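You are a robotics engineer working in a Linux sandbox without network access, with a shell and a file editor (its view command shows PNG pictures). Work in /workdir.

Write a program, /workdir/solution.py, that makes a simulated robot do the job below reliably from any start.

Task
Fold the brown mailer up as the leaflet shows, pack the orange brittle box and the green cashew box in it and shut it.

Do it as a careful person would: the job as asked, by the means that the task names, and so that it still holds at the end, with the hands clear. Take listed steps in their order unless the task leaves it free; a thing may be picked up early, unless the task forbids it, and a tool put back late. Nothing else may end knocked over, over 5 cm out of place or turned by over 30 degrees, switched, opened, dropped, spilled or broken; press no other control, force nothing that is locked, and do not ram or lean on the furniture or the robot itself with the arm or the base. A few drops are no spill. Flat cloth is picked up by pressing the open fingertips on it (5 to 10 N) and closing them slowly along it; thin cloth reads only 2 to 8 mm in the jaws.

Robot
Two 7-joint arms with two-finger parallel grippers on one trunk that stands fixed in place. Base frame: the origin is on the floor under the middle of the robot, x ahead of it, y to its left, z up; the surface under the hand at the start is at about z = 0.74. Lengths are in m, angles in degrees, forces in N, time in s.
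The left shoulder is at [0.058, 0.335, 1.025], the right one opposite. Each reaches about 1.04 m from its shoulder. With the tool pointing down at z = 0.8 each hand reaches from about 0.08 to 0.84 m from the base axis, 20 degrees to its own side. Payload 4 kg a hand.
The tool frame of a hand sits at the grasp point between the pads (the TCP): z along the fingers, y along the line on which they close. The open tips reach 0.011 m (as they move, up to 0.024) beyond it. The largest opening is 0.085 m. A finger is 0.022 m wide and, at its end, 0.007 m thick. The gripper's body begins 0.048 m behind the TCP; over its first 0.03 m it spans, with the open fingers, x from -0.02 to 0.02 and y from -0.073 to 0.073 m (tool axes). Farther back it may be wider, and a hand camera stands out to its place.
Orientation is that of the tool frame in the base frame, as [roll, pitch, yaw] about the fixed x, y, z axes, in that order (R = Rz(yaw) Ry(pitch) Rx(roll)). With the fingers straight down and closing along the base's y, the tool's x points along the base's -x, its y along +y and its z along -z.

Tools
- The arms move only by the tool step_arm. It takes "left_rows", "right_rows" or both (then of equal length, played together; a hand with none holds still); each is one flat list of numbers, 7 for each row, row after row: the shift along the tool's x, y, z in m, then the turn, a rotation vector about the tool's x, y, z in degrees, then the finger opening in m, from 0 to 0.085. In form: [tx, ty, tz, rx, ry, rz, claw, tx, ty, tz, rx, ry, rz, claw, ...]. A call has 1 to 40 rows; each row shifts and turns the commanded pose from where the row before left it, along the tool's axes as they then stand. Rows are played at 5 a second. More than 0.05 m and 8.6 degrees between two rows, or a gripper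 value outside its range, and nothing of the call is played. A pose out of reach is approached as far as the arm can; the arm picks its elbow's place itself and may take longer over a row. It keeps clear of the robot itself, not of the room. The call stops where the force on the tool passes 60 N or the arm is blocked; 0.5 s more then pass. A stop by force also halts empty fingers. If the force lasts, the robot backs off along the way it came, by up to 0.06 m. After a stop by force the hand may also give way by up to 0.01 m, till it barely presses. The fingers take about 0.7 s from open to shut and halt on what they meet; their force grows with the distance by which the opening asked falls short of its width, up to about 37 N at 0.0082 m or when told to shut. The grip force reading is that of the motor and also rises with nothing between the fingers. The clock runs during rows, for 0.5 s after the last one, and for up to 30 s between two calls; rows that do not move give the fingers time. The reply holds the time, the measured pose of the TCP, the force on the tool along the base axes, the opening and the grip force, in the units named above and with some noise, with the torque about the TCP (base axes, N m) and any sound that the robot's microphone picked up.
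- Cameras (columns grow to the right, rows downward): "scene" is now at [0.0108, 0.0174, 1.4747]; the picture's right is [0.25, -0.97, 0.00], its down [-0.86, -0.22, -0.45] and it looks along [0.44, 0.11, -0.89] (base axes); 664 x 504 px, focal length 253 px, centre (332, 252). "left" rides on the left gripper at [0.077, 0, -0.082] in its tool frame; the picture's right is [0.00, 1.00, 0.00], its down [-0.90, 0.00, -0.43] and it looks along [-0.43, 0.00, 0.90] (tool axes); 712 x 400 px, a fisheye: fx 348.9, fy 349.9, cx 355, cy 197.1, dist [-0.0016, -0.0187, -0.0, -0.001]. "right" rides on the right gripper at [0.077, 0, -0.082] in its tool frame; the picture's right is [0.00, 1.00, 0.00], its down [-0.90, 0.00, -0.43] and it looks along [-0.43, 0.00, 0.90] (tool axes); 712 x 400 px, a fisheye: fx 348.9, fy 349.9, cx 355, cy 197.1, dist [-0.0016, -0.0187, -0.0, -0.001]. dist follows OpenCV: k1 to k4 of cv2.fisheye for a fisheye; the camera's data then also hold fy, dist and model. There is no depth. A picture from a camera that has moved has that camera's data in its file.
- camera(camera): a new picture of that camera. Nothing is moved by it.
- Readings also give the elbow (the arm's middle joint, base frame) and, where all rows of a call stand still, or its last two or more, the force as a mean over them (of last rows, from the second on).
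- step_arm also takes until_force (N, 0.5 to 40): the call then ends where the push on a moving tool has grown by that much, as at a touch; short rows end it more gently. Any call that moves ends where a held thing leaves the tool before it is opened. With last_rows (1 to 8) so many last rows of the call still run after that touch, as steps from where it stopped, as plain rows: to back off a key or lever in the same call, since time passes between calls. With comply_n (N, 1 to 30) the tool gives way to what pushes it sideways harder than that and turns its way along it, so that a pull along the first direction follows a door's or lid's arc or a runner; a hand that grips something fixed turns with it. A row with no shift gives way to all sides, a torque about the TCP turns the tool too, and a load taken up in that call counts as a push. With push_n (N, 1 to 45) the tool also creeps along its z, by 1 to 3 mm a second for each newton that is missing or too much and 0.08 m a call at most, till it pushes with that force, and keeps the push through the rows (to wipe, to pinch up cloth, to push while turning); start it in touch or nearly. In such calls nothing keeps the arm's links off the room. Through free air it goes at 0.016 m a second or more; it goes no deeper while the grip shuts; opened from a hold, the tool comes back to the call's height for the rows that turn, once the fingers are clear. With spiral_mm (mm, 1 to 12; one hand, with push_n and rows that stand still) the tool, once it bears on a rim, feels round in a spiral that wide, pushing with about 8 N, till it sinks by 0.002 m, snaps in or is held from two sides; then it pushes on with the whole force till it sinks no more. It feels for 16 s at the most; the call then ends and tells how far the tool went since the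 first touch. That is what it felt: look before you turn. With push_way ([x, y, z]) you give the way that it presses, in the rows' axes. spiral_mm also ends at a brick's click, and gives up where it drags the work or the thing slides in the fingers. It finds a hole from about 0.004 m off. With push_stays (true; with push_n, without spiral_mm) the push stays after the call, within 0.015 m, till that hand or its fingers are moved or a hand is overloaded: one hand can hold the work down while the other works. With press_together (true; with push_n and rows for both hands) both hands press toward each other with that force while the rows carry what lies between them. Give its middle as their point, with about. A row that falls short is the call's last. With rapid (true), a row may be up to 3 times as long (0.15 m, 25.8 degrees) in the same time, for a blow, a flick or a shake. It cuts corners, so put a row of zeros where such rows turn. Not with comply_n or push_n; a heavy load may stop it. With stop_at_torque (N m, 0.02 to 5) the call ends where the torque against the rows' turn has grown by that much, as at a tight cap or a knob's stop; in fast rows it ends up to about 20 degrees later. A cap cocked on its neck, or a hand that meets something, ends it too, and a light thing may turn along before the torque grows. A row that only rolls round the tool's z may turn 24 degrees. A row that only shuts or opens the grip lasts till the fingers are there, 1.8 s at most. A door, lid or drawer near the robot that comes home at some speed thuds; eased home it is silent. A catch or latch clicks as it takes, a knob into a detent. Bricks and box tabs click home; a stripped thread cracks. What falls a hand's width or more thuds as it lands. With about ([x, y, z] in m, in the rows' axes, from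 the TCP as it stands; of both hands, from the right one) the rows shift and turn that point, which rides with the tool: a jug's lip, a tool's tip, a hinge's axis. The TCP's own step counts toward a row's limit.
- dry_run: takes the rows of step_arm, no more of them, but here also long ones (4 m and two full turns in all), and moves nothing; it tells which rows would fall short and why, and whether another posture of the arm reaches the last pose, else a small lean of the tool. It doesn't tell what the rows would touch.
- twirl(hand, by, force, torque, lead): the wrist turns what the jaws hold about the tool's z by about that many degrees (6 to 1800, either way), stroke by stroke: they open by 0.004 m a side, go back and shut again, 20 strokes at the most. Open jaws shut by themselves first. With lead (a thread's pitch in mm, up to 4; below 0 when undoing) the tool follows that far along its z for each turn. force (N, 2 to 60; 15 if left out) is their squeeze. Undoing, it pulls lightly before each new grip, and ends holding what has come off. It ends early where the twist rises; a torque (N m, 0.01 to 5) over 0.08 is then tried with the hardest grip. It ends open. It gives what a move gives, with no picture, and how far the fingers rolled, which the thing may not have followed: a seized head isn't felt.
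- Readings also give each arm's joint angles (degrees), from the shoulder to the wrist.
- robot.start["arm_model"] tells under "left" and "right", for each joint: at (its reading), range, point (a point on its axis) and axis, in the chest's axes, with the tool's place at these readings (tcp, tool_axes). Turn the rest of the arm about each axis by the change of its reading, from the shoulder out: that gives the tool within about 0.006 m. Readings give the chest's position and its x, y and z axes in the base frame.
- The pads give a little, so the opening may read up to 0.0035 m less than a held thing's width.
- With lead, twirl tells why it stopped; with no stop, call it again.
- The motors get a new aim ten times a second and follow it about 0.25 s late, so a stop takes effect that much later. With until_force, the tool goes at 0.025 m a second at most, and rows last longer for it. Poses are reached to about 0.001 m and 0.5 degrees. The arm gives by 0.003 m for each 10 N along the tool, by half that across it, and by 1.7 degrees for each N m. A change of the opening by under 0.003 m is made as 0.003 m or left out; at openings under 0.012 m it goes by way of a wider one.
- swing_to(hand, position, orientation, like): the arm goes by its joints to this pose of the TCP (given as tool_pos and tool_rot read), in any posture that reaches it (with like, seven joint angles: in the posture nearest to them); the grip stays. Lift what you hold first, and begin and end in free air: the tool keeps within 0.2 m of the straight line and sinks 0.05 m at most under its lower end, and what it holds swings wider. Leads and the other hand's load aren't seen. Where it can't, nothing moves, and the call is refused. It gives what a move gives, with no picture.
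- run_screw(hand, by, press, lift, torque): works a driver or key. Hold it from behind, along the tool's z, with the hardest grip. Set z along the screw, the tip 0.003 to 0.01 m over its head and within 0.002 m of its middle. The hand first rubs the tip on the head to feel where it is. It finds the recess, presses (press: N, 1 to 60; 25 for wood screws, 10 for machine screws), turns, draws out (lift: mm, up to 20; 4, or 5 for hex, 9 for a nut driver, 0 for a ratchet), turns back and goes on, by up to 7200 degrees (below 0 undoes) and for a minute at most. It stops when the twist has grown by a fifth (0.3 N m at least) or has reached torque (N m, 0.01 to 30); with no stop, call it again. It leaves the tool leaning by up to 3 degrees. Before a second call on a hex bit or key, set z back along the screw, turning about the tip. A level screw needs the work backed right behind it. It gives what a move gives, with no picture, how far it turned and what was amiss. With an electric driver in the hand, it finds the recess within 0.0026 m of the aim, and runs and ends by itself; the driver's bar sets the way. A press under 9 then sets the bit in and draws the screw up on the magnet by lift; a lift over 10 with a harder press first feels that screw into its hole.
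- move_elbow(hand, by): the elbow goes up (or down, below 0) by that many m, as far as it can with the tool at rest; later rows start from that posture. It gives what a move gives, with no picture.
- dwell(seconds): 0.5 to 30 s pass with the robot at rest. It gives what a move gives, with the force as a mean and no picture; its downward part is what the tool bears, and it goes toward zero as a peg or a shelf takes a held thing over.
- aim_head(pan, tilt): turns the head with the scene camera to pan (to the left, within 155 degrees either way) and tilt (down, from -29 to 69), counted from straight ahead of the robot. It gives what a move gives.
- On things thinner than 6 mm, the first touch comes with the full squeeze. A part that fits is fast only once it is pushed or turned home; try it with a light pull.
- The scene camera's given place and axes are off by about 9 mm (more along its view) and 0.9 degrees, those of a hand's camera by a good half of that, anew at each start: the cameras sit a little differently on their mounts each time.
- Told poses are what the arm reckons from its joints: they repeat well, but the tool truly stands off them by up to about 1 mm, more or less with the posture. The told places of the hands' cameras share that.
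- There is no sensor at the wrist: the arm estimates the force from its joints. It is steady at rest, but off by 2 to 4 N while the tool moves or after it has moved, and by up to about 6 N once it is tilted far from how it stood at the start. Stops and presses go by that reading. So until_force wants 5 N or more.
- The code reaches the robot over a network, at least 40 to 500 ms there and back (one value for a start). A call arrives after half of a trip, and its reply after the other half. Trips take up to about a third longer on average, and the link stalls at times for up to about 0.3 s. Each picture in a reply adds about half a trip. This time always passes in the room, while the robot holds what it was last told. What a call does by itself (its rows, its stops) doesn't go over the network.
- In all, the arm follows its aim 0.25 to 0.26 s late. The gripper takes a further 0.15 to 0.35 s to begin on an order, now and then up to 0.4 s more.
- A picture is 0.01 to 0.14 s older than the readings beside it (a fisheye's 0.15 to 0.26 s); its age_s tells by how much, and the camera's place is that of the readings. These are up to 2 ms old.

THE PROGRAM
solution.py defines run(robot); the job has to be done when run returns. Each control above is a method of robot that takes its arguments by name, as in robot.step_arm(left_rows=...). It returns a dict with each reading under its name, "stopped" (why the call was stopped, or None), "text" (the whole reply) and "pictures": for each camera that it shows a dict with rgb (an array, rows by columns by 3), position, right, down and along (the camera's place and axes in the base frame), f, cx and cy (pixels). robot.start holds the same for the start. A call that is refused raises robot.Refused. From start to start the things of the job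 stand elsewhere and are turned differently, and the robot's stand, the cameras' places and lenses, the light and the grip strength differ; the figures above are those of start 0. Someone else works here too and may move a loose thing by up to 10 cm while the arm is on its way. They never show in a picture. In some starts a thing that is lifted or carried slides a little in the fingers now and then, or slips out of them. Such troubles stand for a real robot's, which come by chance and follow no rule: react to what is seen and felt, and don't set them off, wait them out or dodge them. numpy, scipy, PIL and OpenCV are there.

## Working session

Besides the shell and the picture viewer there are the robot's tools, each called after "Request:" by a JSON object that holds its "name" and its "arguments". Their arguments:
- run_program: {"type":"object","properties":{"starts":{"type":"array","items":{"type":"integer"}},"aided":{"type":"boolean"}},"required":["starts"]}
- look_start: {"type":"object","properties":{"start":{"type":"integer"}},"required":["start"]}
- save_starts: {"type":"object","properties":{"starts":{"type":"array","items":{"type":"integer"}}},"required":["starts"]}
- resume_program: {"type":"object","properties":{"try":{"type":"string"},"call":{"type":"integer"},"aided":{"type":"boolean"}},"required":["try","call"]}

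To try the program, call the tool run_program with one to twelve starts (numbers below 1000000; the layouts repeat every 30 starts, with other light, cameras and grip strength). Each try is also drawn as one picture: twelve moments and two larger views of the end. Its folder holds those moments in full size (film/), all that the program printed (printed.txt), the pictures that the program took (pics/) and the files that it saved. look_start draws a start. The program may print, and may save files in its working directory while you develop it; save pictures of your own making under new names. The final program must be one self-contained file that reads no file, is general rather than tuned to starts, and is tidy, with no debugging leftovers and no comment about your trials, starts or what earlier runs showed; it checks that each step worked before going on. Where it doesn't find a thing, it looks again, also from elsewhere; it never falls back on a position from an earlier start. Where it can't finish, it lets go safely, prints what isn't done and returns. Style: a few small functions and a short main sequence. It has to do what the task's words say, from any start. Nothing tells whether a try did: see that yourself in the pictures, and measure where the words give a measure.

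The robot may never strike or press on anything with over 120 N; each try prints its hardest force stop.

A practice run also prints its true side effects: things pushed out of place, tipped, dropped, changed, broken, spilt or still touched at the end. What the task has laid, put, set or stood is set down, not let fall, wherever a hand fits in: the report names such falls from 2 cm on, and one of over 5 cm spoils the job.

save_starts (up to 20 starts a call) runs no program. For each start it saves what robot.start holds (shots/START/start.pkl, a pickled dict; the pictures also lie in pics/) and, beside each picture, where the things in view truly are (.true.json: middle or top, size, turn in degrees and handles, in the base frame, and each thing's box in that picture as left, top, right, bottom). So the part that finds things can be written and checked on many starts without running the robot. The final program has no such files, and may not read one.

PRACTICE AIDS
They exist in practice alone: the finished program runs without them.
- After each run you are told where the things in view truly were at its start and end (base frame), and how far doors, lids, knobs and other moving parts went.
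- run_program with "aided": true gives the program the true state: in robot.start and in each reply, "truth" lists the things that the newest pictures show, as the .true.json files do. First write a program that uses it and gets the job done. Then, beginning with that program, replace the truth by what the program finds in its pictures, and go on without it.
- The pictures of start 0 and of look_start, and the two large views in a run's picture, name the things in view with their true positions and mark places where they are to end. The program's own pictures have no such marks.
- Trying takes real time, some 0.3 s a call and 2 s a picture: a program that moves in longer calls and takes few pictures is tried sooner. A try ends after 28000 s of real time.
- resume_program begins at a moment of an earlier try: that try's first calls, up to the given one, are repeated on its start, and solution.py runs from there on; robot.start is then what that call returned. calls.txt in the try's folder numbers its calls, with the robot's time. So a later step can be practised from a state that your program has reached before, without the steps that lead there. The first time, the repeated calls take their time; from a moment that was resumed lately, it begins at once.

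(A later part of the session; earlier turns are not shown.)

```bash
cd /workdir && ls && cat lib.py
```

```text
cam.py
chk.py
dbg.py
e1.py
e2.py
e3.py
e4.py
flt
geo.py
kin.py
lg
lib.py
m.png
m2.png
mk.sh
pics
room.py
runs
shots
solution.py
start0
steps.py
tab.py
v1.py
import re

import numpy as np
from scipy.spatial.transform import Rotation as Rot

TABLE = 0.740
DOWN = np.diag([-1.0, 1.0, -1.0])


def rot(axis, deg):
    return Rot.from_euler(axis, deg, degrees=True).as_matrix()


def reach(w):
    """How far the fingertips stand beyond the TCP at opening w."""
    return 0.011 + np.sqrt(0.0575 ** 2 - (w / 2 - 0.0057) ** 2) - 0.044


class Rig:
    def __init__(self, robot):
        self.robot = robot
        self.last = robot.start
        self.aim = {}
        for h in ('left', 'right'):
            self.sync(h)
            self.aim[h] = self.aim[h][:2] + (float(np.clip(self.last[h + '_width'], 0, 0.085)),)

    def measured(self, h):
        r = self.last
        return np.array(r[h + '_tool_pos']), rot('xyz', r[h + '_tool_rot'])

    def sync(self, h):
        self.aim[h] = self.measured(h) + (self.aim[h][2] if h in self.aim else 0,)

    def resume(self, h, poses):
        """After a stop, take up the commanded pose where the robot has left it."""
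        why = self.last['stopped']
        row = re.search(r'row (\d+)', why)
        k = min(int(row.group(1)), len(poses) - 1) if row else len(poses) - 1
        (a, Ra, _), (b, Rb, w) = poses[k - 1], poses[k]
        p, R = self.measured(h)
        if "row's line" in why:
            t = (p - a) @ (b - a) / max((b - a) @ (b - a), 1e-12)
            p, R = a + t * (b - a), Ra @ Rot.from_rotvec(np.clip(t, 0, 1) * Rot.from_matrix(Ra.T @ Rb).as_rotvec()).as_matrix()
        self.aim[h] = (p, R, w)

    def play(self, left=None, right=None, step=0.03, turn=8.0, **opts):
        paths = {h: p for h, p in (('left', left), ('right', right)) if p}
        count = max(len(p) for p in paths.values())
        poses = {h: [] for h in paths}
        at = {h: self.aim[h] for h in paths}
        for i in range(count):
            to = {h: p[min(i, len(p) - 1)] for h, p in paths.items()}
            rv = {h: Rot.from_matrix(at[h][1].T @ to[h][1]).as_rotvec() for h in paths}
            n = max(1, *(int(np.ceil(max(np.linalg.norm(to[h][0] - at[h][0]) / step,
                                         np.degrees(np.linalg.norm(rv[h])) / turn) - 1e-6)) for h in paths))
            for h in paths:
                for t in np.arange(1, n + 1) / n:
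                    poses[h].append((at[h][0] + t * (to[h][0] - at[h][0]),
                                     at[h][1] @ Rot.from_rotvec(t * rv[h]).as_matrix(),
                                     at[h][2] + t * (to[h][2] - at[h][2])))
            at = to
        for i in range(0, len(next(iter(poses.values()))), 40):
            rows = {}
            before = dict(self.aim)
            for h in paths:
                rows[h + '_rows'] = []
                for p, R, w in poses[h][i:i + 40]:
                    p0, R0, _ = self.aim[h]
                    rows[h + '_rows'] += [float(x) for x in (*R0.T @ (p - p0), *Rot.from_matrix(R0.T @ R).as_rotvec(degrees=True), np.clip(w, 0, 0.085))]
                    self.aim[h] = (p, R, w)
            self.last = self.robot.step_arm(**rows, **opts)
            if self.last['stopped']:
                for h in self.aim:
                    self.resume(h, [before[h]] + poses.get(h, [before[h]])[i if h in paths else 0:][:40])
                break
        return self.last


class Frame:
    """The mailer's frame: u to the right, v toward the lid, z up from the table, in mm."""

    def __init__(self, x, y, yaw):
        self.o = np.array([x, y, TABLE])
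        self.yaw = yaw
        self.R = rot('z', yaw)

    def point(self, p):
        return self.o + self.R @ (np.array(p, float) / 1000)

    def pose(self, tip, R, w=0.0, side=0):
        R = self.R @ R
        return self.point(tip) - R @ [0, side * w / 2, reach(w)], R, w

    def tip(self, p, R, w=0.0, side=0):
        return 1000 * self.R.T @ (p + R @ [0, side * w / 2, reach(w)] - self.o)


def tool(cam, lean_to=0, lean=0):
    """Fingers down with the camera toward bearing `cam`; the wrist leans by `lean` toward bearing `lean_to`."""
    return rot('z', lean_to) @ rot('y', lean) @ rot('z', cam - lean_to + 180) @ DOWN


def cs(deg):
    return np.cos(np.radians(deg)), np.sin(np.radians(deg))


class Hand:
    """One hand. Places and bearings are given as for the right hand; the left hand mirrors them."""

    def __init__(self, rig, name):
        self.rig, self.name = rig, name
        self.s = 1 if name == 'right' else -1

    def at(self, tip, cam=270, to=0, lean=0, w=0, side=0, spin=0):
        if self.s < 0:
            cam, to = 180 - cam, 180 - to
        return self.rig.box.pose([self.s * tip[0], tip[1], tip[2]], rot('x', spin) @ tool(cam, to, lean), w / 1000, self.s * side)

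    def move(self, *poses, **opts):
        return self.rig.play(**{self.name: list(poses)}, **opts)

    def bearing(self, R):
        """The camera's bearing, counted without a jump over the wrist's range of roll."""
        R = self.rig.box.R.T @ R
        x = Rot.align_vectors([[0, 0, -1]], [R[:, 2]])[0].apply(R[:, 0])
        return (np.degrees(np.arctan2(x[1], self.s * x[0])) + 45) % 360 - 45

    def route(self, goal, height):
        """Up to `height` (mm), across, and down to `goal`."""
        p, R, w = self.rig.aim[self.name]
        z = TABLE + height / 1000
        a, b = np.r_[p[:2], max(p[2], z)], np.r_[goal[0][:2], max(goal[0][2], z)]
        way = [(a, R, w)]
        c0, c1 = self.bearing(R), self.bearing(goal[1])
        if abs(c1 - c0) > 120:
            way += [(a + t * (b - a), self.at([0, 0, 0], c0 + t * (c1 - c0))[1], goal[2]) for t in (1 / 3, 2 / 3)]
        return way + [(b, goal[1], goal[2]), goal]

    def go(self, goal, height=150):
        return self.move(*self.route(goal, height), step=0.045, turn=8.5)
```

```bash
cd /workdir && cat dbg.py steps.py e4.py mk.sh lg flt
```

```text
LOG = open('log.txt', 'w') if __import__('os').getcwd() != '/workdir' else None

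np.set_printoptions(suppress=True)
SHORT = {'front wall':'F','back wall':'B','lid':'LID','left front ear':'lfe','right front ear':'rfe','left back ear':'lbe','right back ear':'rbe','left outer wall':'lo','left wall top':'lt','left inner wall':'li','right outer wall':'ro','right wall top':'rt','right inner wall':'ri','left lid wing':'lw','right lid wing':'rw','tuck flap':'T'}
def truth_frame(r):
    t = [t for t in r['truth'] if t['name'] == 'brown mailer'][0]
    return Frame(t['centre'][0], t['centre'][1], t['yaw'])
def say(rig, tag=''):
    box = rig.box
    r = rig.last
    s = f"[{tag}]"
    for h in ('left', 'right'):
        s += f" {h[0].upper()}" + ','.join(f'{x:.0f}' for x in box.tip(*rig.measured(h), r[h+'_width'])) + (f" w{r[h+'_width']*1000:.0f}" if r[h+'_width']>0.001 else '') + " f" + ','.join(f'{x:.0f}' for x in box.R.T @ r[h+'_force'])
    if r['stopped']: s += ' STOP ' + str(r['stopped'])[11:270]
    for k in r:
        if not k.startswith(('left_','right_','chest','head','stop','t','pictures')) and 'allow a turn' not in k and k != 'taken' or 'the ' in k and 'allow a turn' not in k: s += f' <{k}: {r[k]}>'
    for h in ('left', 'right'):
        e = np.linalg.norm(rig.aim[h][0] - rig.measured(h)[0])
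        if e > 0.025: s += f" !!{h} off {e*1000:.0f} q{r[h+'_joint angles']}"
    extra = [l for l in r['text'].split('\n') if ':' not in l or l.split(':')[0] not in r]
    s += ' '.join(l[:200] for l in extra if l != 'taken' and not l.startswith('stopped')) + ' |'
    for t in r.get('truth') or []:
        n = t['name'][13:]
        if t['name'] == 'brown mailer': s += " M" + ','.join(f'{x:.0f}' for x in 1000*box.R.T@(np.array(t['centre'])-box.o)) + f" y{t['yaw']-box.yaw:.0f}" + (f" tilt{t['tilt']}" if t['tilt'] else '')
    s += ' ' + ' '.join(sorted(f"{SHORT.get(t['name'][13:], t['name'][13:])}={t['now']:.0f}" for t in r.get('truth') or [] if 'now' in t and abs(t['now']) >= 1))
    print(s, file=LOG, flush=True)
def snap(rig, *cams):
    for c in cams:
        r = rig.robot.camera(camera=c)
def start_no():
    return int(__import__('os').getcwd().split('start')[-1])
def angles(rig):
    return {SHORT.get(t['name'][13:]): t['now'] for t in rig.last.get('truth') or [] if 'now' in t}
def note(*a):
    print(*a, file=LOG, flush=True)
FLAT = {'front wall':(0,-93.3),'back wall':(0,93),'lid':(0,184.3),'left outer wall':(-134.8,0),'right outer wall':(134.8,0),'left inner wall':(-204.3,0),'right inner wall':(204.3,0)}
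def true_frame(r):
    """Pose of the mailer from the truth, with the yaw refined by the hinge pivots."""
    T = r['truth']; m = [t for t in T if t['name'] == 'brown mailer'][0]
    c = np.array(m['centre'][:2]); y0 = m['yaw']; a = []
    for t in T:
        n = t['name'][13:]
        if n in FLAT:
            d = np.array(t['centre'][:2]) - c; e = rot('z', y0)[:2, :2] @ FLAT[n]
            x = (e[0]*d[1]-e[1]*d[0]) / (np.linalg.norm(e)*np.linalg.norm(d))
            if abs(x) < 0.03 and np.linalg.norm(d) > 0.05: a.append((np.degrees(x), d @ d))
    a = np.array(a + [(0, 0.02)])
    return Frame(*c, y0 + np.clip(np.average(a[:, 0], weights=a[:, 1]), -0.5, 0.5))

def drag(rig, L, R, x, y):
    """Slide the blank under two fingertips until it lies square at (x, y)."""
    for _ in range(6):
        box = locate(rig)
        turn = (-90 - box.yaw + 180) % 360 - 180
        if abs(turn) < 2 and np.linalg.norm(box.o[:2] - [x, y]) < 0.008:
            return
        part = min(1, 50 / max(abs(turn), 1))
        mid = Frame(0, 0, box.yaw + part * turn / 2)
        pair = max(([(135, 0), (-135, 0)], [(0, 185), (0, -85)]), key=lambda p: abs((mid.R @ [*np.subtract(*p), 0])[1]))
        pair = sorted(pair, key=lambda p: (mid.R @ [*p, 0])[1])
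        hub = np.array([0, 0.065, 0])
        start, end = box.o + box.R @ hub, np.array([x + hub[1], y, TABLE])
        def poses(t, z):
            f = Frame(0, 0, box.yaw + t * part * turn)
            f.o = start + (end - start) * (t if part == 1 else min(1, 2 * t)) - f.R @ hub
            return [(f.point([*p, z]) + [0, 0, reach(0)], DOWN, 0) for p in pair]
        rig.box = Frame(x, y, -90)
        r, l = poses(0, 20)
        rig.play(right=R.route(r, 120), left=L.route(l, 120))
        way = [poses(0, -2)] + [poses(t, -2) for t in np.linspace(0, 1, 7)] + [poses(1, 60)]
        rig.play(right=[p[0] for p in way[:-1]], left=[p[1] for p in way[:-1]], step=0.015); say(rig, 'dragged')
        rig.play(right=[way[-1][0]], left=[way[-1][1]])


def hold(H, tip, depth=14, height=120, **how):
    H.go(H.at([*tip, 25], **how), height)
    H.move(H.at([*tip, 8 - depth if how.get('lean') else 2 - depth], **how))


def raise_wall(rig, A, H, e):
    """A lifts the ear of the back (e = 1) or front (e = -1) wall and then the wall by that ear; H holds the base."""
    hold(H, (20, 32 * e), 22, cam=270, to=-15 if e > 0 else 5, lean=42); say(rig, 'hold')
    cam = 180 - 90 * e
    def at(u, z, lean=8, w=50): return A.at([u, 92 * e, z], cam, 0, lean, w, e)
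    A.go(at(169, 15))
    A.move(at(169, -1), at(152, -1), step=0.004); say(rig, 'edge')
    A.move(*[at(92 + 60 * cs(a)[0], 60 * cs(a)[1] - 0.5) for a in (5, 10, 20, 30, 40, 50, 58)]); say(rig, 'ear58')
    A.move(at(150, 50), at(175, 42, 20), at(175, 10, 45), at(128, 10, 45)); say(rig, 'under')
    def grip(a, w=0, out=0):
        tip = rot('x', e * a) @ [119 + out, 30 * e, 19 + out] + [0, 61.5 * e, 1.4]
        return A.at(tip, cam, 0, 45, w, spin=e * a)
    A.move(grip(0, 24), grip(0, 12), grip(0), grip(0), grip(0)); say(rig, 'pinch')
    for a in (20, 40, 62):
        A.move(grip(a - 10), grip(a)); say(rig, f'wall{a}')
    A.move(grip(50), grip(40), grip(30), grip(30, 30), grip(30, 30), grip(30, 30, 35)); say(rig, 'let go')


def flatten_back(rig, A, H):
    hold(H, (152, -20), 17, 80, cam=270, to=0, lean=40); say(rig, 'hold')
    def at(a, u=40):
        r = np.interp(a, [90, 130, 178], [205, 190, 70])
        back = np.interp(a, [20, 90, 120, 170], [25, 16, 12, 6])
        tip = rot('x', a) @ [np.interp(a, [70, 150], [u, -30]), r, -back] + [0, 61.5, 1.4]
        return A.at(tip, 90, 0, np.interp(a, [70, 150], [45, 20]))
    A.go(at(15, 170), 130); A.move(at(15)); say(rig, 'behind')
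    for a in (60, 90, 120, 150):
        A.move(*map(at, range(a - 30, a + 1, 5))); say(rig, f'B{a}')
    for a in (160, 170, 180):
        A.move(*map(at, range(150, a + 1, 5))); say(rig, f'B{a}')
        A.move(*map(at, range(a, 60, -5))); say(rig, 'off')
        if a < 180: A.move(*map(at, range(60, 150, 5)))


def flatten_front(rig, A, H):
    hold(H, (152, 25), 17, 80, cam=270, to=0, lean=30); say(rig, 'hold')
    def at(a):
        c, s = cs(a)
        r = np.interp(a, [80, 110], [63, 45])
        return A.at([-40, -61.5 - r * c - np.interp(a, [80, 110], [13, 12]), 1.4 + r * s - np.interp(a, [20, 80, 110, 170], [12, 17, 0, -1.4])], 270, -90, np.interp(a, [100, 170], [0, 10]))
    A.go(A.at([-40, -145, 10]), 120); say(rig, 'behind')
    A.move(*map(at, range(20, 91, 10))); say(rig, 'F90')
    for a in (150, 165, 180):
        A.move(*map(at, range(90, a + 1, 5))); say(rig, f'F{a}')
        A.move(*map(at, range(a, 55, -10))); say(rig, 'off')

def locate(rig):
    if not any(t['name'] == 'brown mailer' for t in rig.last['truth']): note('no truth')
    rig.box = true_frame(rig.last)
    return rig.box

def run(robot):
    rig = Rig(robot); L, R = Hand(rig, 'left'), Hand(rig, 'right')
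    drag(rig, L, R, 0.47, -0.2)
    raise_wall(rig, R, L, 1)
    if angles(rig)['B'] < 15: return
    locate(rig); flatten_back(rig, R, L)
    snap(rig, 'scene')
    R.go(R.at([220, 0, 280]), 280)
    locate(rig); raise_wall(rig, R, L, -1)
    if angles(rig)['F'] < 15: return
    locate(rig); flatten_front(rig, R, L)
    snap(rig, 'scene')
#!/bin/bash
cat lib.py dbg.py steps.py $1 > solution.py; python3 -c "import solution"
#!/bin/bash
cut -c1-${2:-260} $(ls -d /workdir/runs/* | tail -${1:-1} | head -1)/log.txt
#!/bin/bash
sed -E -e 's/ (base|table|lo|lt|li)\/(pad|fol)[PN] (-[0-9.]*|0\.[0-9])//g' | cut -c1-200
```

```bash
cd /workdir && cat geo.py chk.py kin.py cam.py
```

```text
"""Point-cloud model of the hand (tool frame, mm) and of the mailer's panels."""
import numpy as np, cv2
from functools import lru_cache
from scipy.spatial import cKDTree
from lib import rot, reach
def prism(poly,x0,x1,s=2.5):
    poly=np.array(poly,float); pts=[]
    for a,b in zip(poly,np.roll(poly,-1,0)):
        n=max(1,int(np.linalg.norm(b-a)/s)); pts+=[a+(b-a)*i/n for i in range(n)]
    pts=np.array(pts); xs=np.linspace(x0,x1,max(2,int((x1-x0)/s)+1))
    out=[np.c_[np.full(len(pts),x),pts] for x in xs]
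    g=np.array([(y,z) for y in np.arange(poly[:,0].min(),poly[:,0].max(),s*1.5) for z in np.arange(poly[:,1].min(),poly[:,1].max(),s*1.5) if cv2.pointPolygonTest(poly.astype(np.float32),(float(y),float(z)),False)>0]).reshape(-1,2)
    out+=[np.c_[np.full(len(g),x),g] for x in (x0,x1)]
    return np.vstack(out)
def hull(cs):
    pts=np.array([(y+r*np.cos(a),z+r*np.sin(a)) for y,z,r in cs for a in np.arange(0,6.28,0.5)],np.float32)
    return cv2.convexHull(pts)[:,0]
def cyl(r,z0,z1,s=5,ry=None):
    a=np.linspace(0,2*np.pi,int(2*np.pi*r/s),endpoint=False); ry=ry or r
    P=[np.c_[r*np.cos(a),ry*np.sin(a),np.full(len(a),z)] for z in np.linspace(z0,z1,int(abs(z1-z0)/s)+1)]
    P+=[np.c_[f*r*np.cos(a),f*ry*np.sin(a),np.full(len(a),z1)] for f in (0.85,0.7,0.5,0.3)]
    return np.vstack(P)
NAMES=['padP','padN','folP','folN','link','body','cam','wrist']
@lru_cache(200)
def hand(wmm):
    h=wmm/2; t=reach(wmm/1000)*1000; parts=[]
    ang=np.arctan2(h-5.7,t+33)-np.arctan2(37,44); 
    de=(30.6+31.5*np.cos(-ang)+4.1*np.sin(-ang), -83.5+31.5*np.sin(-ang)-4.1*np.cos(-ang))
    for i,sg in enumerate((1,-1)):
        m=np.array([1,sg,1])
        parts.append((i,prism([(h,t),(h+7,t),(h+7,t-37.5),(h,t-37.5)],-11,11,1.5)*m))
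        parts.append((2+i,prism([(h+7,t-3),(h+11.5,t-5),(h+13.5,t-33),(h+7,t-37)],-9,9)*m))
        parts.append((2+i,prism(hull([(h+7.5,t-42,6),(h+25.5,t-47,6),(h+11,t-35,3)]),-13.5,13.5)*m))
        parts.append((4,prism(hull([(h+7.5,t-42,6),(13.2,-77.5,6)]),-18.5,18.5,4)*m))
        parts.append((4,prism(hull([(h+25.5,t-47,6),(*de,8)]),-13.5,13.5,4)*m))
        parts.append((4,prism(hull([(30.6,-83.5,7),(*de,6.5)]),-13.5,13.5,4)*m))
    parts.append((5,cyl(37.5,-142,-92,ry=40))); parts.append((5,prism([(-42,-92),(-36,-66),(-18,-48),(18,-48),(36,-66),(42,-92)],-18,18,4)))
    parts.append((5,prism([(-20,-72),(20,-72),(20,-112),(-20,-112)],-56,-30,4)))
    c=prism([(-15,0),(15,0),(15,-28),(-15,-28)],-14,14,4)@rot('y',-25.5).T+[77,0,-82]
    parts.append((6,c)); parts.append((6,prism([(-46,-143),(46,-143),(46,-170),(-46,-170)],40,75,5)))
    parts.append((7,cyl(45,-350,-142,8)))
    return np.vstack([p for _,p in parts]), np.concatenate([np.full(len(p),i) for i,p in parts])

T=1.35
def mir(p): return [(-x,y) for x,y in p]
EAR=[(100,63),(158,63),(160,65),(160,106),(135,120),(100,123)]
WING=[(91.8,128),(100,128.5),(114,135),(126,146),(138,162),(147,179),(147,220),(91.8,238)]
PANELS={'base':(None,None,None,[(-103.3,-61.5),(103.3,-61.5),(103.3,61.5),(-103.3,61.5)]),
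 'F':('base',(0,-61.5),(-1,0),[(-101,-61.5),(101,-61.5),(101,-124),(-101,-124)]),
 'B':('base',(0,61.5),(1,0),[(-101,61.5),(101,61.5),(101,124.5),(-101,124.5)]),
 'LID':('B',(0,124.5),(1,0),[(-92,124.5),(92,124.5),(92,244),(-92,244)]),
 'T':('LID',(0,244),(1,0),[(-88,244),(88,244),(88,288),(83,299),(72,303.5),(-72,303.5),(-83,299),(-88,288)])}
for n,s in (('r',1),('l',-1)):
    f=(lambda p:p) if s>0 else mir
    PANELS[n+'be']=('B',(s*100,0),(0,-s),f(EAR)); PANELS[n+'fe']=('F',(s*100,0),(0,-s),f([(x,-y) for x,y in EAR]))
    PANELS[n+'w']=('LID',(s*91.8,0),(0,-s),f(WING))
    PANELS[n+'o']=('base',(s*103.3,0),(0,-s),f([(103.3,-62),(166.2,-62.5),(166.2,62.5),(103.3,62)]))
    PANELS[n+'t']=(n+'o',(s*166.2,0),(0,-s),f([(166.2,-60),(173.1,-60),(173.1,60),(166.2,60)]))
    PANELS[n+'i']=(n+'t',(s*173.1,0),(0,-s),f([(173.1,-59),(235.5,-56),(235.5,56),(173.1,59)]))
from scipy.spatial.transform import Rotation as Rot
def frames(ang):
    F={'base':(np.eye(3),np.array([0,0,T]))}
    for n,(par,pt,ax,_) in PANELS.items():
        if par is None: continue
        Q=Rot.from_rotvec(np.array([*ax,0])*ang.get(n,0),degrees=True).as_matrix(); p=np.array([*pt,0.])
        R,t=F[par]; F[n]=(R@Q,R@(p-Q@p)+t)
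    return F
def panel_dist(P,ang):
    out={}
    for n,(R,t) in frames(ang).items():
        L=(P-t)@R; poly=np.array(PANELS[n][3],float)
        if cv2.contourArea(poly.astype(np.float32),True)<0: poly=poly[::-1]
        e=np.roll(poly,-1,0)-poly; N=np.c_[e[:,1],-e[:,0]]; N/=np.linalg.norm(N,axis=1)[:,None]
        d2=(L[:,:2]@N.T-(poly*N).sum(1)).max(1); dz=np.abs(L[:,2])-T
        out[n]=np.where((d2>0)&(dz>0),np.hypot(d2,dz),np.maximum(d2,dz))
    return out
def cloud(pose,box):
    p,R,w=pose; H,ids=hand(round(w*1000)); return H@(box.R.T@R).T+1000*box.R.T@(p-box.o),ids
def report(box,left=None,right=None,ang={},near=6):
    s=''; C={}
    for h,pose in (('L',left),('R',right)):
        if pose is None: continue
        P,ids=C[h]=cloud(pose,box); d=panel_dist(P,ang); d['table']=P[:,2]; s+=f' {h}:'
        for n,v in d.items():
            for grp in (ids<2,ids>=2):
                i=np.flatnonzero(grp)[v[grp].argmin()]
                if v[i]<near: s+=f' {n}/{NAMES[ids[i]]} {v[i]:.1f}'
    if len(C)==2:
        d,j=cKDTree(C['L'][0]).query(C['R'][0]); i=d.argmin()
        s+=f" | hands {d[i]:.0f} (L {NAMES[C['L'][1][j[i]]]}, R {NAMES[C['R'][1][i]]})"
    return s
def draw(box,left=None,right=None,ang={},sc=0.9):
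    ims=[]
    for ax in ((0,2),(1,2),(0,1)):
        im=np.full((int(420*sc),int(520*sc),3),255,np.uint8); off=np.array([260,40 if ax[1]==2 else 180])
        px=lambda P: np.c_[(P[:,ax[0]]+off[0])*sc,(420-P[:,ax[1]]-off[1])*sc].astype(np.int32)
        for pose,col in ((left,(255,120,0)),(right,(0,0,255))):
            if pose is None: continue
            q=px(cloud(pose,box)[0]); q=q[(q[:,0]>=0)&(q[:,1]>=0)&(q[:,0]<im.shape[1])&(q[:,1]<im.shape[0])]; im[q[:,1],q[:,0]]=col
        for n,(R,t) in frames(ang).items():
            cv2.polylines(im,[px(np.c_[PANELS[n][3],np.zeros(len(PANELS[n][3]))]@R.T+t)],True,(0,110,0),1)
        ims.append(im)
    return np.hstack(ims)
"""Dry check: run step functions against a fake rig and print clearances."""
import sys, types, numpy as np, geo, solution as S
class Fake(S.Rig):
    def __init__(s):
        s.box=S.Frame(0.47,-0.2,-90); s.ang={}
        s.aim={'left':s.box.pose([-200,0,200],S.DOWN),'right':s.box.pose([200,0,200],S.DOWN)}
    def play(s,left=None,right=None,**k):
        if left: s.aim['left']=left[-1]
        if right: s.aim['right']=right[-1]
def make(table,near=8,draw=()):
    rig=Fake(); ims=[]
    def say(rig,tag=''):
        rig.ang.update(table.get(tag,{})); print(tag,geo.report(rig.box,rig.aim['left'],rig.aim['right'],rig.ang,near))
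        if tag in draw:
            import cv2; ims.append(geo.draw(rig.box,rig.aim['left'],rig.aim['right'],rig.ang)); cv2.imwrite('m.png',np.vstack(ims))
    S.say=say
    return rig,S.Hand(rig,'left'),S.Hand(rig,'right')
import numpy as np, pickle
from scipy.spatial.transform import Rotation as Rot
class Arm:
    def __init__(s, start, h):
        m=start['arm_model'][h]; s.h=h
        s.q0=np.array(m['at']); s.lim=np.array(m['range']); c=np.array(start['chest position'])
        s.pt=np.array(m['point'])+c; s.ax=np.array(m['axis']); s.ax/=np.linalg.norm(s.ax,axis=1)[:,None]
        s.tcp=np.array(m['tcp'])+c; s.Rt=Rot.from_matrix(np.array(m['tool_axes']).T).as_matrix()
    def fk(s,q):
        R=np.eye(3); t=np.zeros(3); P=[];A=[]
        for i in range(7):
            p=R@s.pt[i]+t; a=R@s.ax[i]; P.append(p); A.append(a)
            th=np.radians(q[i]-s.q0[i]); K=np.array([[0,-a[2],a[1]],[a[2],0,-a[0]],[-a[1],a[0],0]])
            Q=np.eye(3)+np.sin(th)*K+(1-np.cos(th))*K@K
            R=Q@R; t=Q@(t-p)+p
        return R@s.tcp+t, R@s.Rt, np.array(P), np.array(A)
    def jac(s,q):
        p,R,P,A=s.fk(q)
        return p,R,P,np.vstack([np.cross(A,p-P).T,A.T])
    def ik(s,q,pd,Rd,it=30):
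        q=np.array(q,float)
        for _ in range(it):
            p,R,P,J=s.jac(q)
            e=np.r_[pd-p,Rot.from_matrix(Rd@R.T).as_rotvec()]
            if np.linalg.norm(e)<1e-5: break
            dq=J.T@np.linalg.solve(J@J.T+1e-4*np.eye(6),e)
            dq*=min(1,0.3/np.abs(dq).max())
            q=np.clip(q+np.degrees(dq),s.lim[:,0],s.lim[:,1])
        return q,np.linalg.norm(e)
if __name__=='__main__':
    for i in range(30):
        d=pickle.load(open(f'shots/{i}/start.pkl','rb'))
        print(i,d['left_joint angles'],np.round(d['left_elbow'],2),d['left_tool_rot'][2],'|',d['right_joint angles'],np.round(d['right_elbow'],2), d['chest position'][2])
import json,cv2,numpy as np
def load(path):
    c=json.load(open(path.replace('.png','.json'))); c['rgb']=cv2.imread(path)[:,:,::-1].copy(); return c
def project(c,P):
    P=np.asarray(P,float); d=P-np.array(c['position'])
    x,y,z=d@np.array(c['right']),d@np.array(c['down']),d@np.array(c['along'])
    if c.get('model')=='fisheye':
        r=np.hypot(x,y)+1e-12; t=np.arctan2(r,z); k=c['dist']
        td=t*(1+k[0]*t**2+k[1]*t**4+k[2]*t**6+k[3]*t**8)
        return np.stack([c['cx']+c['f']*td*x/r,c['cy']+c['fy']*td*y/r],-1)
    return np.stack([c['cx']+c['f']*x/z,c['cy']+c['f']*y/z],-1)
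def plane(c,o,u,v,ur,vr,res):
    U,V=np.meshgrid(np.arange(ur[0],ur[1],res),np.arange(vr[1],vr[0],-res))
    P=np.array(o)+U[...,None]*np.array(u)+V[...,None]*np.array(v)
    m=project(c,P).astype(np.float32)
    return cv2.remap(c['rgb'],m[...,0],m[...,1],cv2.INTER_CUBIC)
```

View /workdir/start0/pics/000_scene.png

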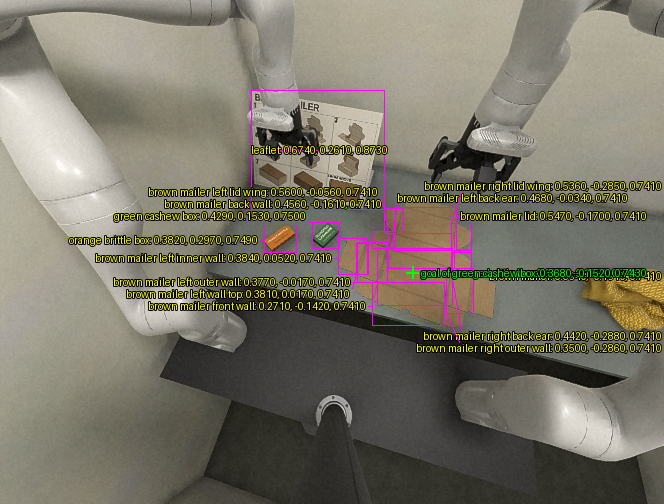

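```bash
cd /workdir && ls runs | tail -5; ls runs/$(ls runs | tail -1); ./lg 1 240; cat runs/$(ls runs | tail -1)/printed.txt | head; ls pics | head; cat shots/0/pics/*scene.true.json | head -c 5000
```

```text
021_start2
022_start2
023_start2
024_start2
025_start2
calls.txt
film
film.png
log.txt
pics
printed.txt
solution.py
[dragged] L-135,0,3 f-5,1,10 R132,3,3 f-5,1,11 | M-20,4,1 y3 
[dragged] L-135,1,3 f-5,0,12 R132,3,3 f-3,3,8 | M-7,2,1 y1 
[hold] L-16,34,7 f-7,-3,31 R141,-5,60 f-0,0,-1 | M3,2,1 y0 
[edge] L-16,34,7 f-7,-2,31 R135,92,4 w51 f9,1,2 | M3,2,1 y0 
[ear58] L-16,34,7 f-7,-2,31 R103,92,56 w50 f3,-0,5 | M3,2,1 y0 rbe=64
[under] L-16,34,7 f-7,-2,31 R112,92,28 w50 f-1,1,-1 | M3,2,1 y0 rbe=34
[pinch] L-16,34,7 f-7,-2,31 R121,91,19 w3 f2,-0,-2 | M3,2,1 y0 rbe=45
[wall20] L-16,34,7 f-6,-2,31 R120,84,28 w3 f-0,3,-8 | M4,3,1 y0 B=20 rbe=46
[wall40] L-16,34,7 f-6,-2,31 R120,74,33 w3 f-1,3,-8 | M4,3,1 y0 B=40 rbe=45
[wall62] L-16,34,7 f-6,-2,31 R120,61,36 w3 f-0,3,-8 | M4,2,1 y0 B=62 rbe=46
[let go] L-15,34,7 f-5,-2,30 R154,60,62 w30 f-0,-1,-3 | M4,2,1 y0 B=24 rbe=30
[hold] L-150,-20,5 f-7,-2,31 R149,59,62 w30 f-1,1,-4 | M-0,-1,2 y0 lt=1 rbe=30
[behind] L-151,-21,5 f-7,-2,31 R44,267,31 f4,3,-1 | M-4,10,14 y4 tilt7 B=17 LID=-1 lbe=6 lfe=7 lo=7 lt=2 rbe=29
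[B60] L-151,-20,5 f-7,-2,32 R40,181,167 f0,0,-3 | M-4,11,14 y4 tilt6 B=56 LID=8 lbe=-1 lfe=4 lo=4 lt=3 rbe=29
[B90] L-151,-20,5 f-7,-2,32 R26,78,209 f6,3,5 | M-5,10,24 y4 tilt10 B=90 LID=5 T=-12 lbe=-8 lfe=6 lo=7 lt=5 rbe=29
[B120] L-151,-20,5 f-8,-2,32 R-4,-26,175 f-1,2,-1 | M-4,13,6 y5 tilt3 B=120 LID=8 T=-12 lbe=-7 lfe=3 lo=2 lt=3 lw=-1 rbe=18
[B150] L-151,-20,5 f-7,-2,32 R-31,-57,78 f0,1,2 | M-4,13,4 y5 tilt1 B=132 LID=33 T=-12 lbe=-7 lfe=3 lo=1 lt=3 lw=-1
[B160] L-151,-20,5 f-7,-2,32 R-31,-45,46 f-1,-0,3 | M-4,13,2 y5 B=136 LID=45 T=-12 lbe=-7 lfe=3 lt=3 lw=-1
[off] L-150,-20,5 f-7,-2,32 R39,165,178 f-1,0,-2 | M-4,13,2 y5 B=72 LID=20 T=-12 lbe=-7 lfe=3 lt=3 lw=-1 rbe=12
[B170] L-150,-18,5 f-4,0,30 R-30,-31,29 f2,-11,17 | M-4,18,1 y6 B=136 LID=64 T=-20 lbe=-7 lfe=3 lt=2 lw=-1
[off] L-149,-19,5 f-4,0,30 R40,164,178 f-0,0,-2 | M-4,18,2 y6 B=78 LID=32 T=-14 lbe=-7 lfe=3 lt=2 lw=-1 rbe=11
[B180] L-149,-14,5 f-2,7,26 R-31,-15,27 f4,-20,49 | M-9,39,1 y12 B=135 LID=66 T=-21 lbe=-7 lfe=3 lt=2 lw=-1
[off] L-149,-14,5 f-3,6,28 R39,165,179 f-1,1,-1 | M-9,39,2 y12 B=81 LID=35 T=-13 lbe=-8 lfe=3 lt=2 lw=-1 rbe=10
[hold] L-17,-32,6 f-11,-2,33 R215,-88,279 f0,0,0 | M19,18,1 y-4 B=72 LID=33 lbe=-8 lfe=3 lo=2 lt=1 lw=1 rbe=10
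[edge] L-17,-31,6 f-11,-2,33 R141,-93,4 w53 f20,-1,3 | M19,18,1 y-5 B=72 LID=33 lbe=-8 lfe=3 lo=2 lt=1 ri=1
[ear58] L-17,-31,6 f-10,-2,32 R102,-91,58 w51 f4,1,10 | M19,18,1 y-5 B=72 LID=33 lbe=-8 lfe=3 lo=2 lt=1 rfe=71 ri=1
[under] L-17,-31,6 f-9,-2,32 R110,-93,27 w50 f0,2,-1 | M19,18,1 y-5 B=72 LID=33 lbe=-8 lfe=3 lo=2 lt=1 rfe=38 ri=1
[pinch] L-17,-31,6 f-10,-2,32 R122,-92,15 w4 f2,3,-3 | M19,19,1 y-5 B=72 LID=33 lbe=-8 lfe=3 lo=2 lt=1 rbe=10 rfe=46 ri=1
[wall20] L-16,-30,6 f-9,-1,31 R123,-84,27 w3 f6,-3,-2 | M19,19,1 y-4 B=72 F=17 LID=33 lbe=-8 lfe=3 lo=2 lt=1 rbe=10 rfe=47 ri=1
[wall40] L-16,-30,6 f-9,-0,32 R124,-74,36 w3 f8,-4,6 | M19,19,1 y-4 B=72 F=36 lbe=-8 lfe=3 lo=2 lt=1 rbe=10 rfe=48 ri=1
[wall62] L-16,-29,6 f-7,2,31 R124,-65,41 w3 f9,-5,12 <right hand out of reach, approached as far as the arm can: row 4 (row 4: joint 6 at its end (1 is at the shoulder); short by 0.003 m and 5.0 degrees)> | M18,19,1 y-4 B=72 F=51 lbe=-8 lfe
[let go] L-16,-29,6 f-7,1,31 R154,-67,61 w30 f-2,0,-1 | M19,19,1 y-4 B=72 F=20 lbe=-8 lfe=3 lo=2 lt=1 rbe=10 rfe=33
[hold] L-151,26,4 f-3,-3,23 R141,-76,61 w30 f-1,1,0 | M0,0,2 y0 lbe=-8 lfe=3 lt=1 lw=1 rbe=10 rfe=33
[behind] L-151,26,4 f-3,-3,23 R-41,-144,1 f-1,1,1 | M0,0,2 y0 B=72 F=20 LID=33 T=-13 lbe=-8 lfe=3 lt=1 lw=1 rfe=33
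[F90] L-149,27,4 f-2,-0,22 R-39,-80,46 f-1,-5,0 | M1,6,2 y1 B=72 F=80 LID=33 T=-13 lbe=-8 lfe=3 lt=1 lw=1 rfe=33
[F150] L-150,33,4 f-2,6,20 R-37,-40,30 f3,-8,4 | M2,36,4 y10 tilt1 B=72 F=102 LID=33 T=-13 lbe=-8 lfe=3 lo=1 lt=1 lw=1 rfe=32 ro=-6
[off] L-150,33,4 f-1,5,20 R-39,-109,35 f0,1,-1 | M2,36,2 y10 B=72 F=54 LID=33 T=-13 lbe=-8 lfe=3 lt=1 lw=1 rfe=32 ro=-1
[F165] L-150,33,4 f-1,6,19 R-37,-34,20 f3,-11,8 | M0,47,4 y14 tilt1 B=72 F=102 LID=33 T=-13 lbe=-8 lfe=3 lo=1 lt=1 lw=1 rfe=32 ro=-5
[off] L-149,33,4 f-1,6,19 R-39,-104,38 f-1,1,-1 | M0,49,2 y14 B=72 F=56 LID=33 T=-13 lbe=-8 lfe=4 lt=1 lw=1 rfe=32 ro=-1
[F180] L-150,33,4 f-1,5,19 R-36,-31,7 f4,-8,3 | M-2,59,1 y18 B=72 F=87 LID=33 T=-13 lbe=-8 lfe=4 lt=1 lw=1 rfe=32
[off] L-150,33,4 f-1,6,19 R-39,-108,35 f-1,1,-0 | M-2,60,2 y19 B=72 F=56 LID=33 T=-13 lbe=-8 lfe=4 lt=1 lw=1 rfe=32
{"time_s": 0.0, "things": [{"name": "brown mailer", "centre": [0.364, -0.151, 0.741], "size": [0.206, 0.123, 0.003], "yaw": -96.0, "tilt": 0, "foot_top_z": [0.74, 0.743], "box": [377, 248, 452, 305]}, {"name": "orange brittle box", "centre": [0.382, 0.297, 0.749], "size": [0.095, 0.045, 0.018], "yaw": -34.0, "tilt": 0, "foot_top_z": [0.74, 0.758], "box": [264, 225, 296, 252]}, {"name": "brown mailer inside", "top": [0.368, -0.152, 0.743], "size": [0.162, 0.096], "yaw": -96.0}, {"name": "green cashew box", "centre": [0.429, 0.153, 0.75], "size": [0.08, 0.05, 0.02], "yaw": -27.0, "tilt": 0, "foot_top_z": [0.74, 0.76], "box": [312, 222, 339, 248]}, {"name": "leaflet", "centre": [0.674, 0.261, 0.873], "size": [0.42, 0.193, 0.265], "yaw": -92.0, "tilt": 0, "foot_top_z": [0.74, 1.005], "box": [251, 90, 384, 209]}, {"name": "brown mailer back wall", "centre": [0.456, -0.161, 0.741], "moves": "turns", "axis": [-0.1, -0.99, 0.0], "pivot": [0.425,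 -0.158, 0.741], "now": -0.0, "shut_open": [90.0, 0.0], "box": [388, 233, 454, 268]}, {"name": "brown mailer left inner wall", "centre": [0.384, 0.052, 0.741], "handles": [[0.387, 0.075, 0.741]], "moves": "turns", "axis": [0.99, -0.1, 0.0], "pivot": [0.381, 0.021, 0.741], "now": 0.0, "shut_open": [90.0, 0.0], "box": [338, 238, 367, 274]}, {"name": "brown mailer lid", "centre": [0.547, -0.17, 0.741], "moves": "turns", "axis": [-0.1, -0.99, 0.0], "pivot": [0.488, -0.164, 0.741], "now": -0.0, "shut_open": [90.0, 0.0], "box": [395, 207, 456, 250]}, {"name": "brown mailer left back ear", "centre": [0.468, -0.034, 0.741], "handles": [[0.466, -0.012, 0.741]], "moves": "turns", "axis": [0.99, -0.1, 0.0], "pivot": [0.467, -0.062, 0.741], "now": 0.0, "shut_open": [90.0, 0.0], "box": [372, 231, 393, 248]}, {"name": "brown mailer left outer wall", "centre": [0.377, -0.017, 0.741], "moves": "turns", "axis": [0.99, -0.1, 0.0], "pivot": [0.374, -0.049, 0.741], "now": 0.0, "shut_open": [90.0, 0.0], "box": [357, 242, 387, 282]}, {"name": "brown mailer right back ear", "centre": [0.442, -0.288, 0.741], "handles": [[0.436, -0.309, 0.741]], "moves": "turns", "axis": [-0.99, 0.1, 0.0], "pivot": [0.447, -0.26, 0.741], "now": 0.0, "shut_open": [90.0, 0.0], "box": [451, 252, 471, 273]}, {"name": "brown mailer left lid wing", "centre": [0.56, -0.056, 0.741], "handles": [[0.575, -0.034, 0.741]], "moves": "turns", "axis": [0.99, -0.1, 0.0], "pivot": [0.555, -0.079, 0.741], "now": 0.0, "shut_open": [90.0, 0.0], "box": [384, 208, 403, 233]}, {"name": "brown mailer left wall top", "centre": [0.381, 0.017, 0.741], "moves": "turns", "axis": [0.99, -0.1, 0.0], "pivot": [0.381, 0.014, 0.741], "now": 0.0, "shut_open": [90.0, 0.0], "box": [356, 243, 368, 274]}, {"name": "brown mailer front wall", "centre":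 [0.271, -0.142, 0.741], "moves": "turns", "axis": [0.1, 0.99, 0.0], "pivot": [0.302, -0.145, 0.741], "now": 0.0, "shut_open": [90.0, 0.0], "box": [372, 282, 444, 325]}, {"name": "brown mailer right outer wall", "centre": [0.35, -0.286, 0.741], "moves": "turns", "axis": [-0.99, 0.1, 0.0], "pivot": [0.353, -0.254, 0.741], "now": 0.0, "shut_open": [90.0, 0.0], "box": [446, 268, 473, 313]}, {"name": "brown mailer right lid wing", "centre": [0.536, -0.285, 0.741], "handles": [[0.547, -0.309, 0.741]], "moves": "turns", "axis": [-0.99, 0.1, 0.0], "pivot": [0.536, -0.262, 0.741], "now": 0.0, "shut_open": [90.0, 0.0], "box": [451, 223, 471, 250]}]}
```

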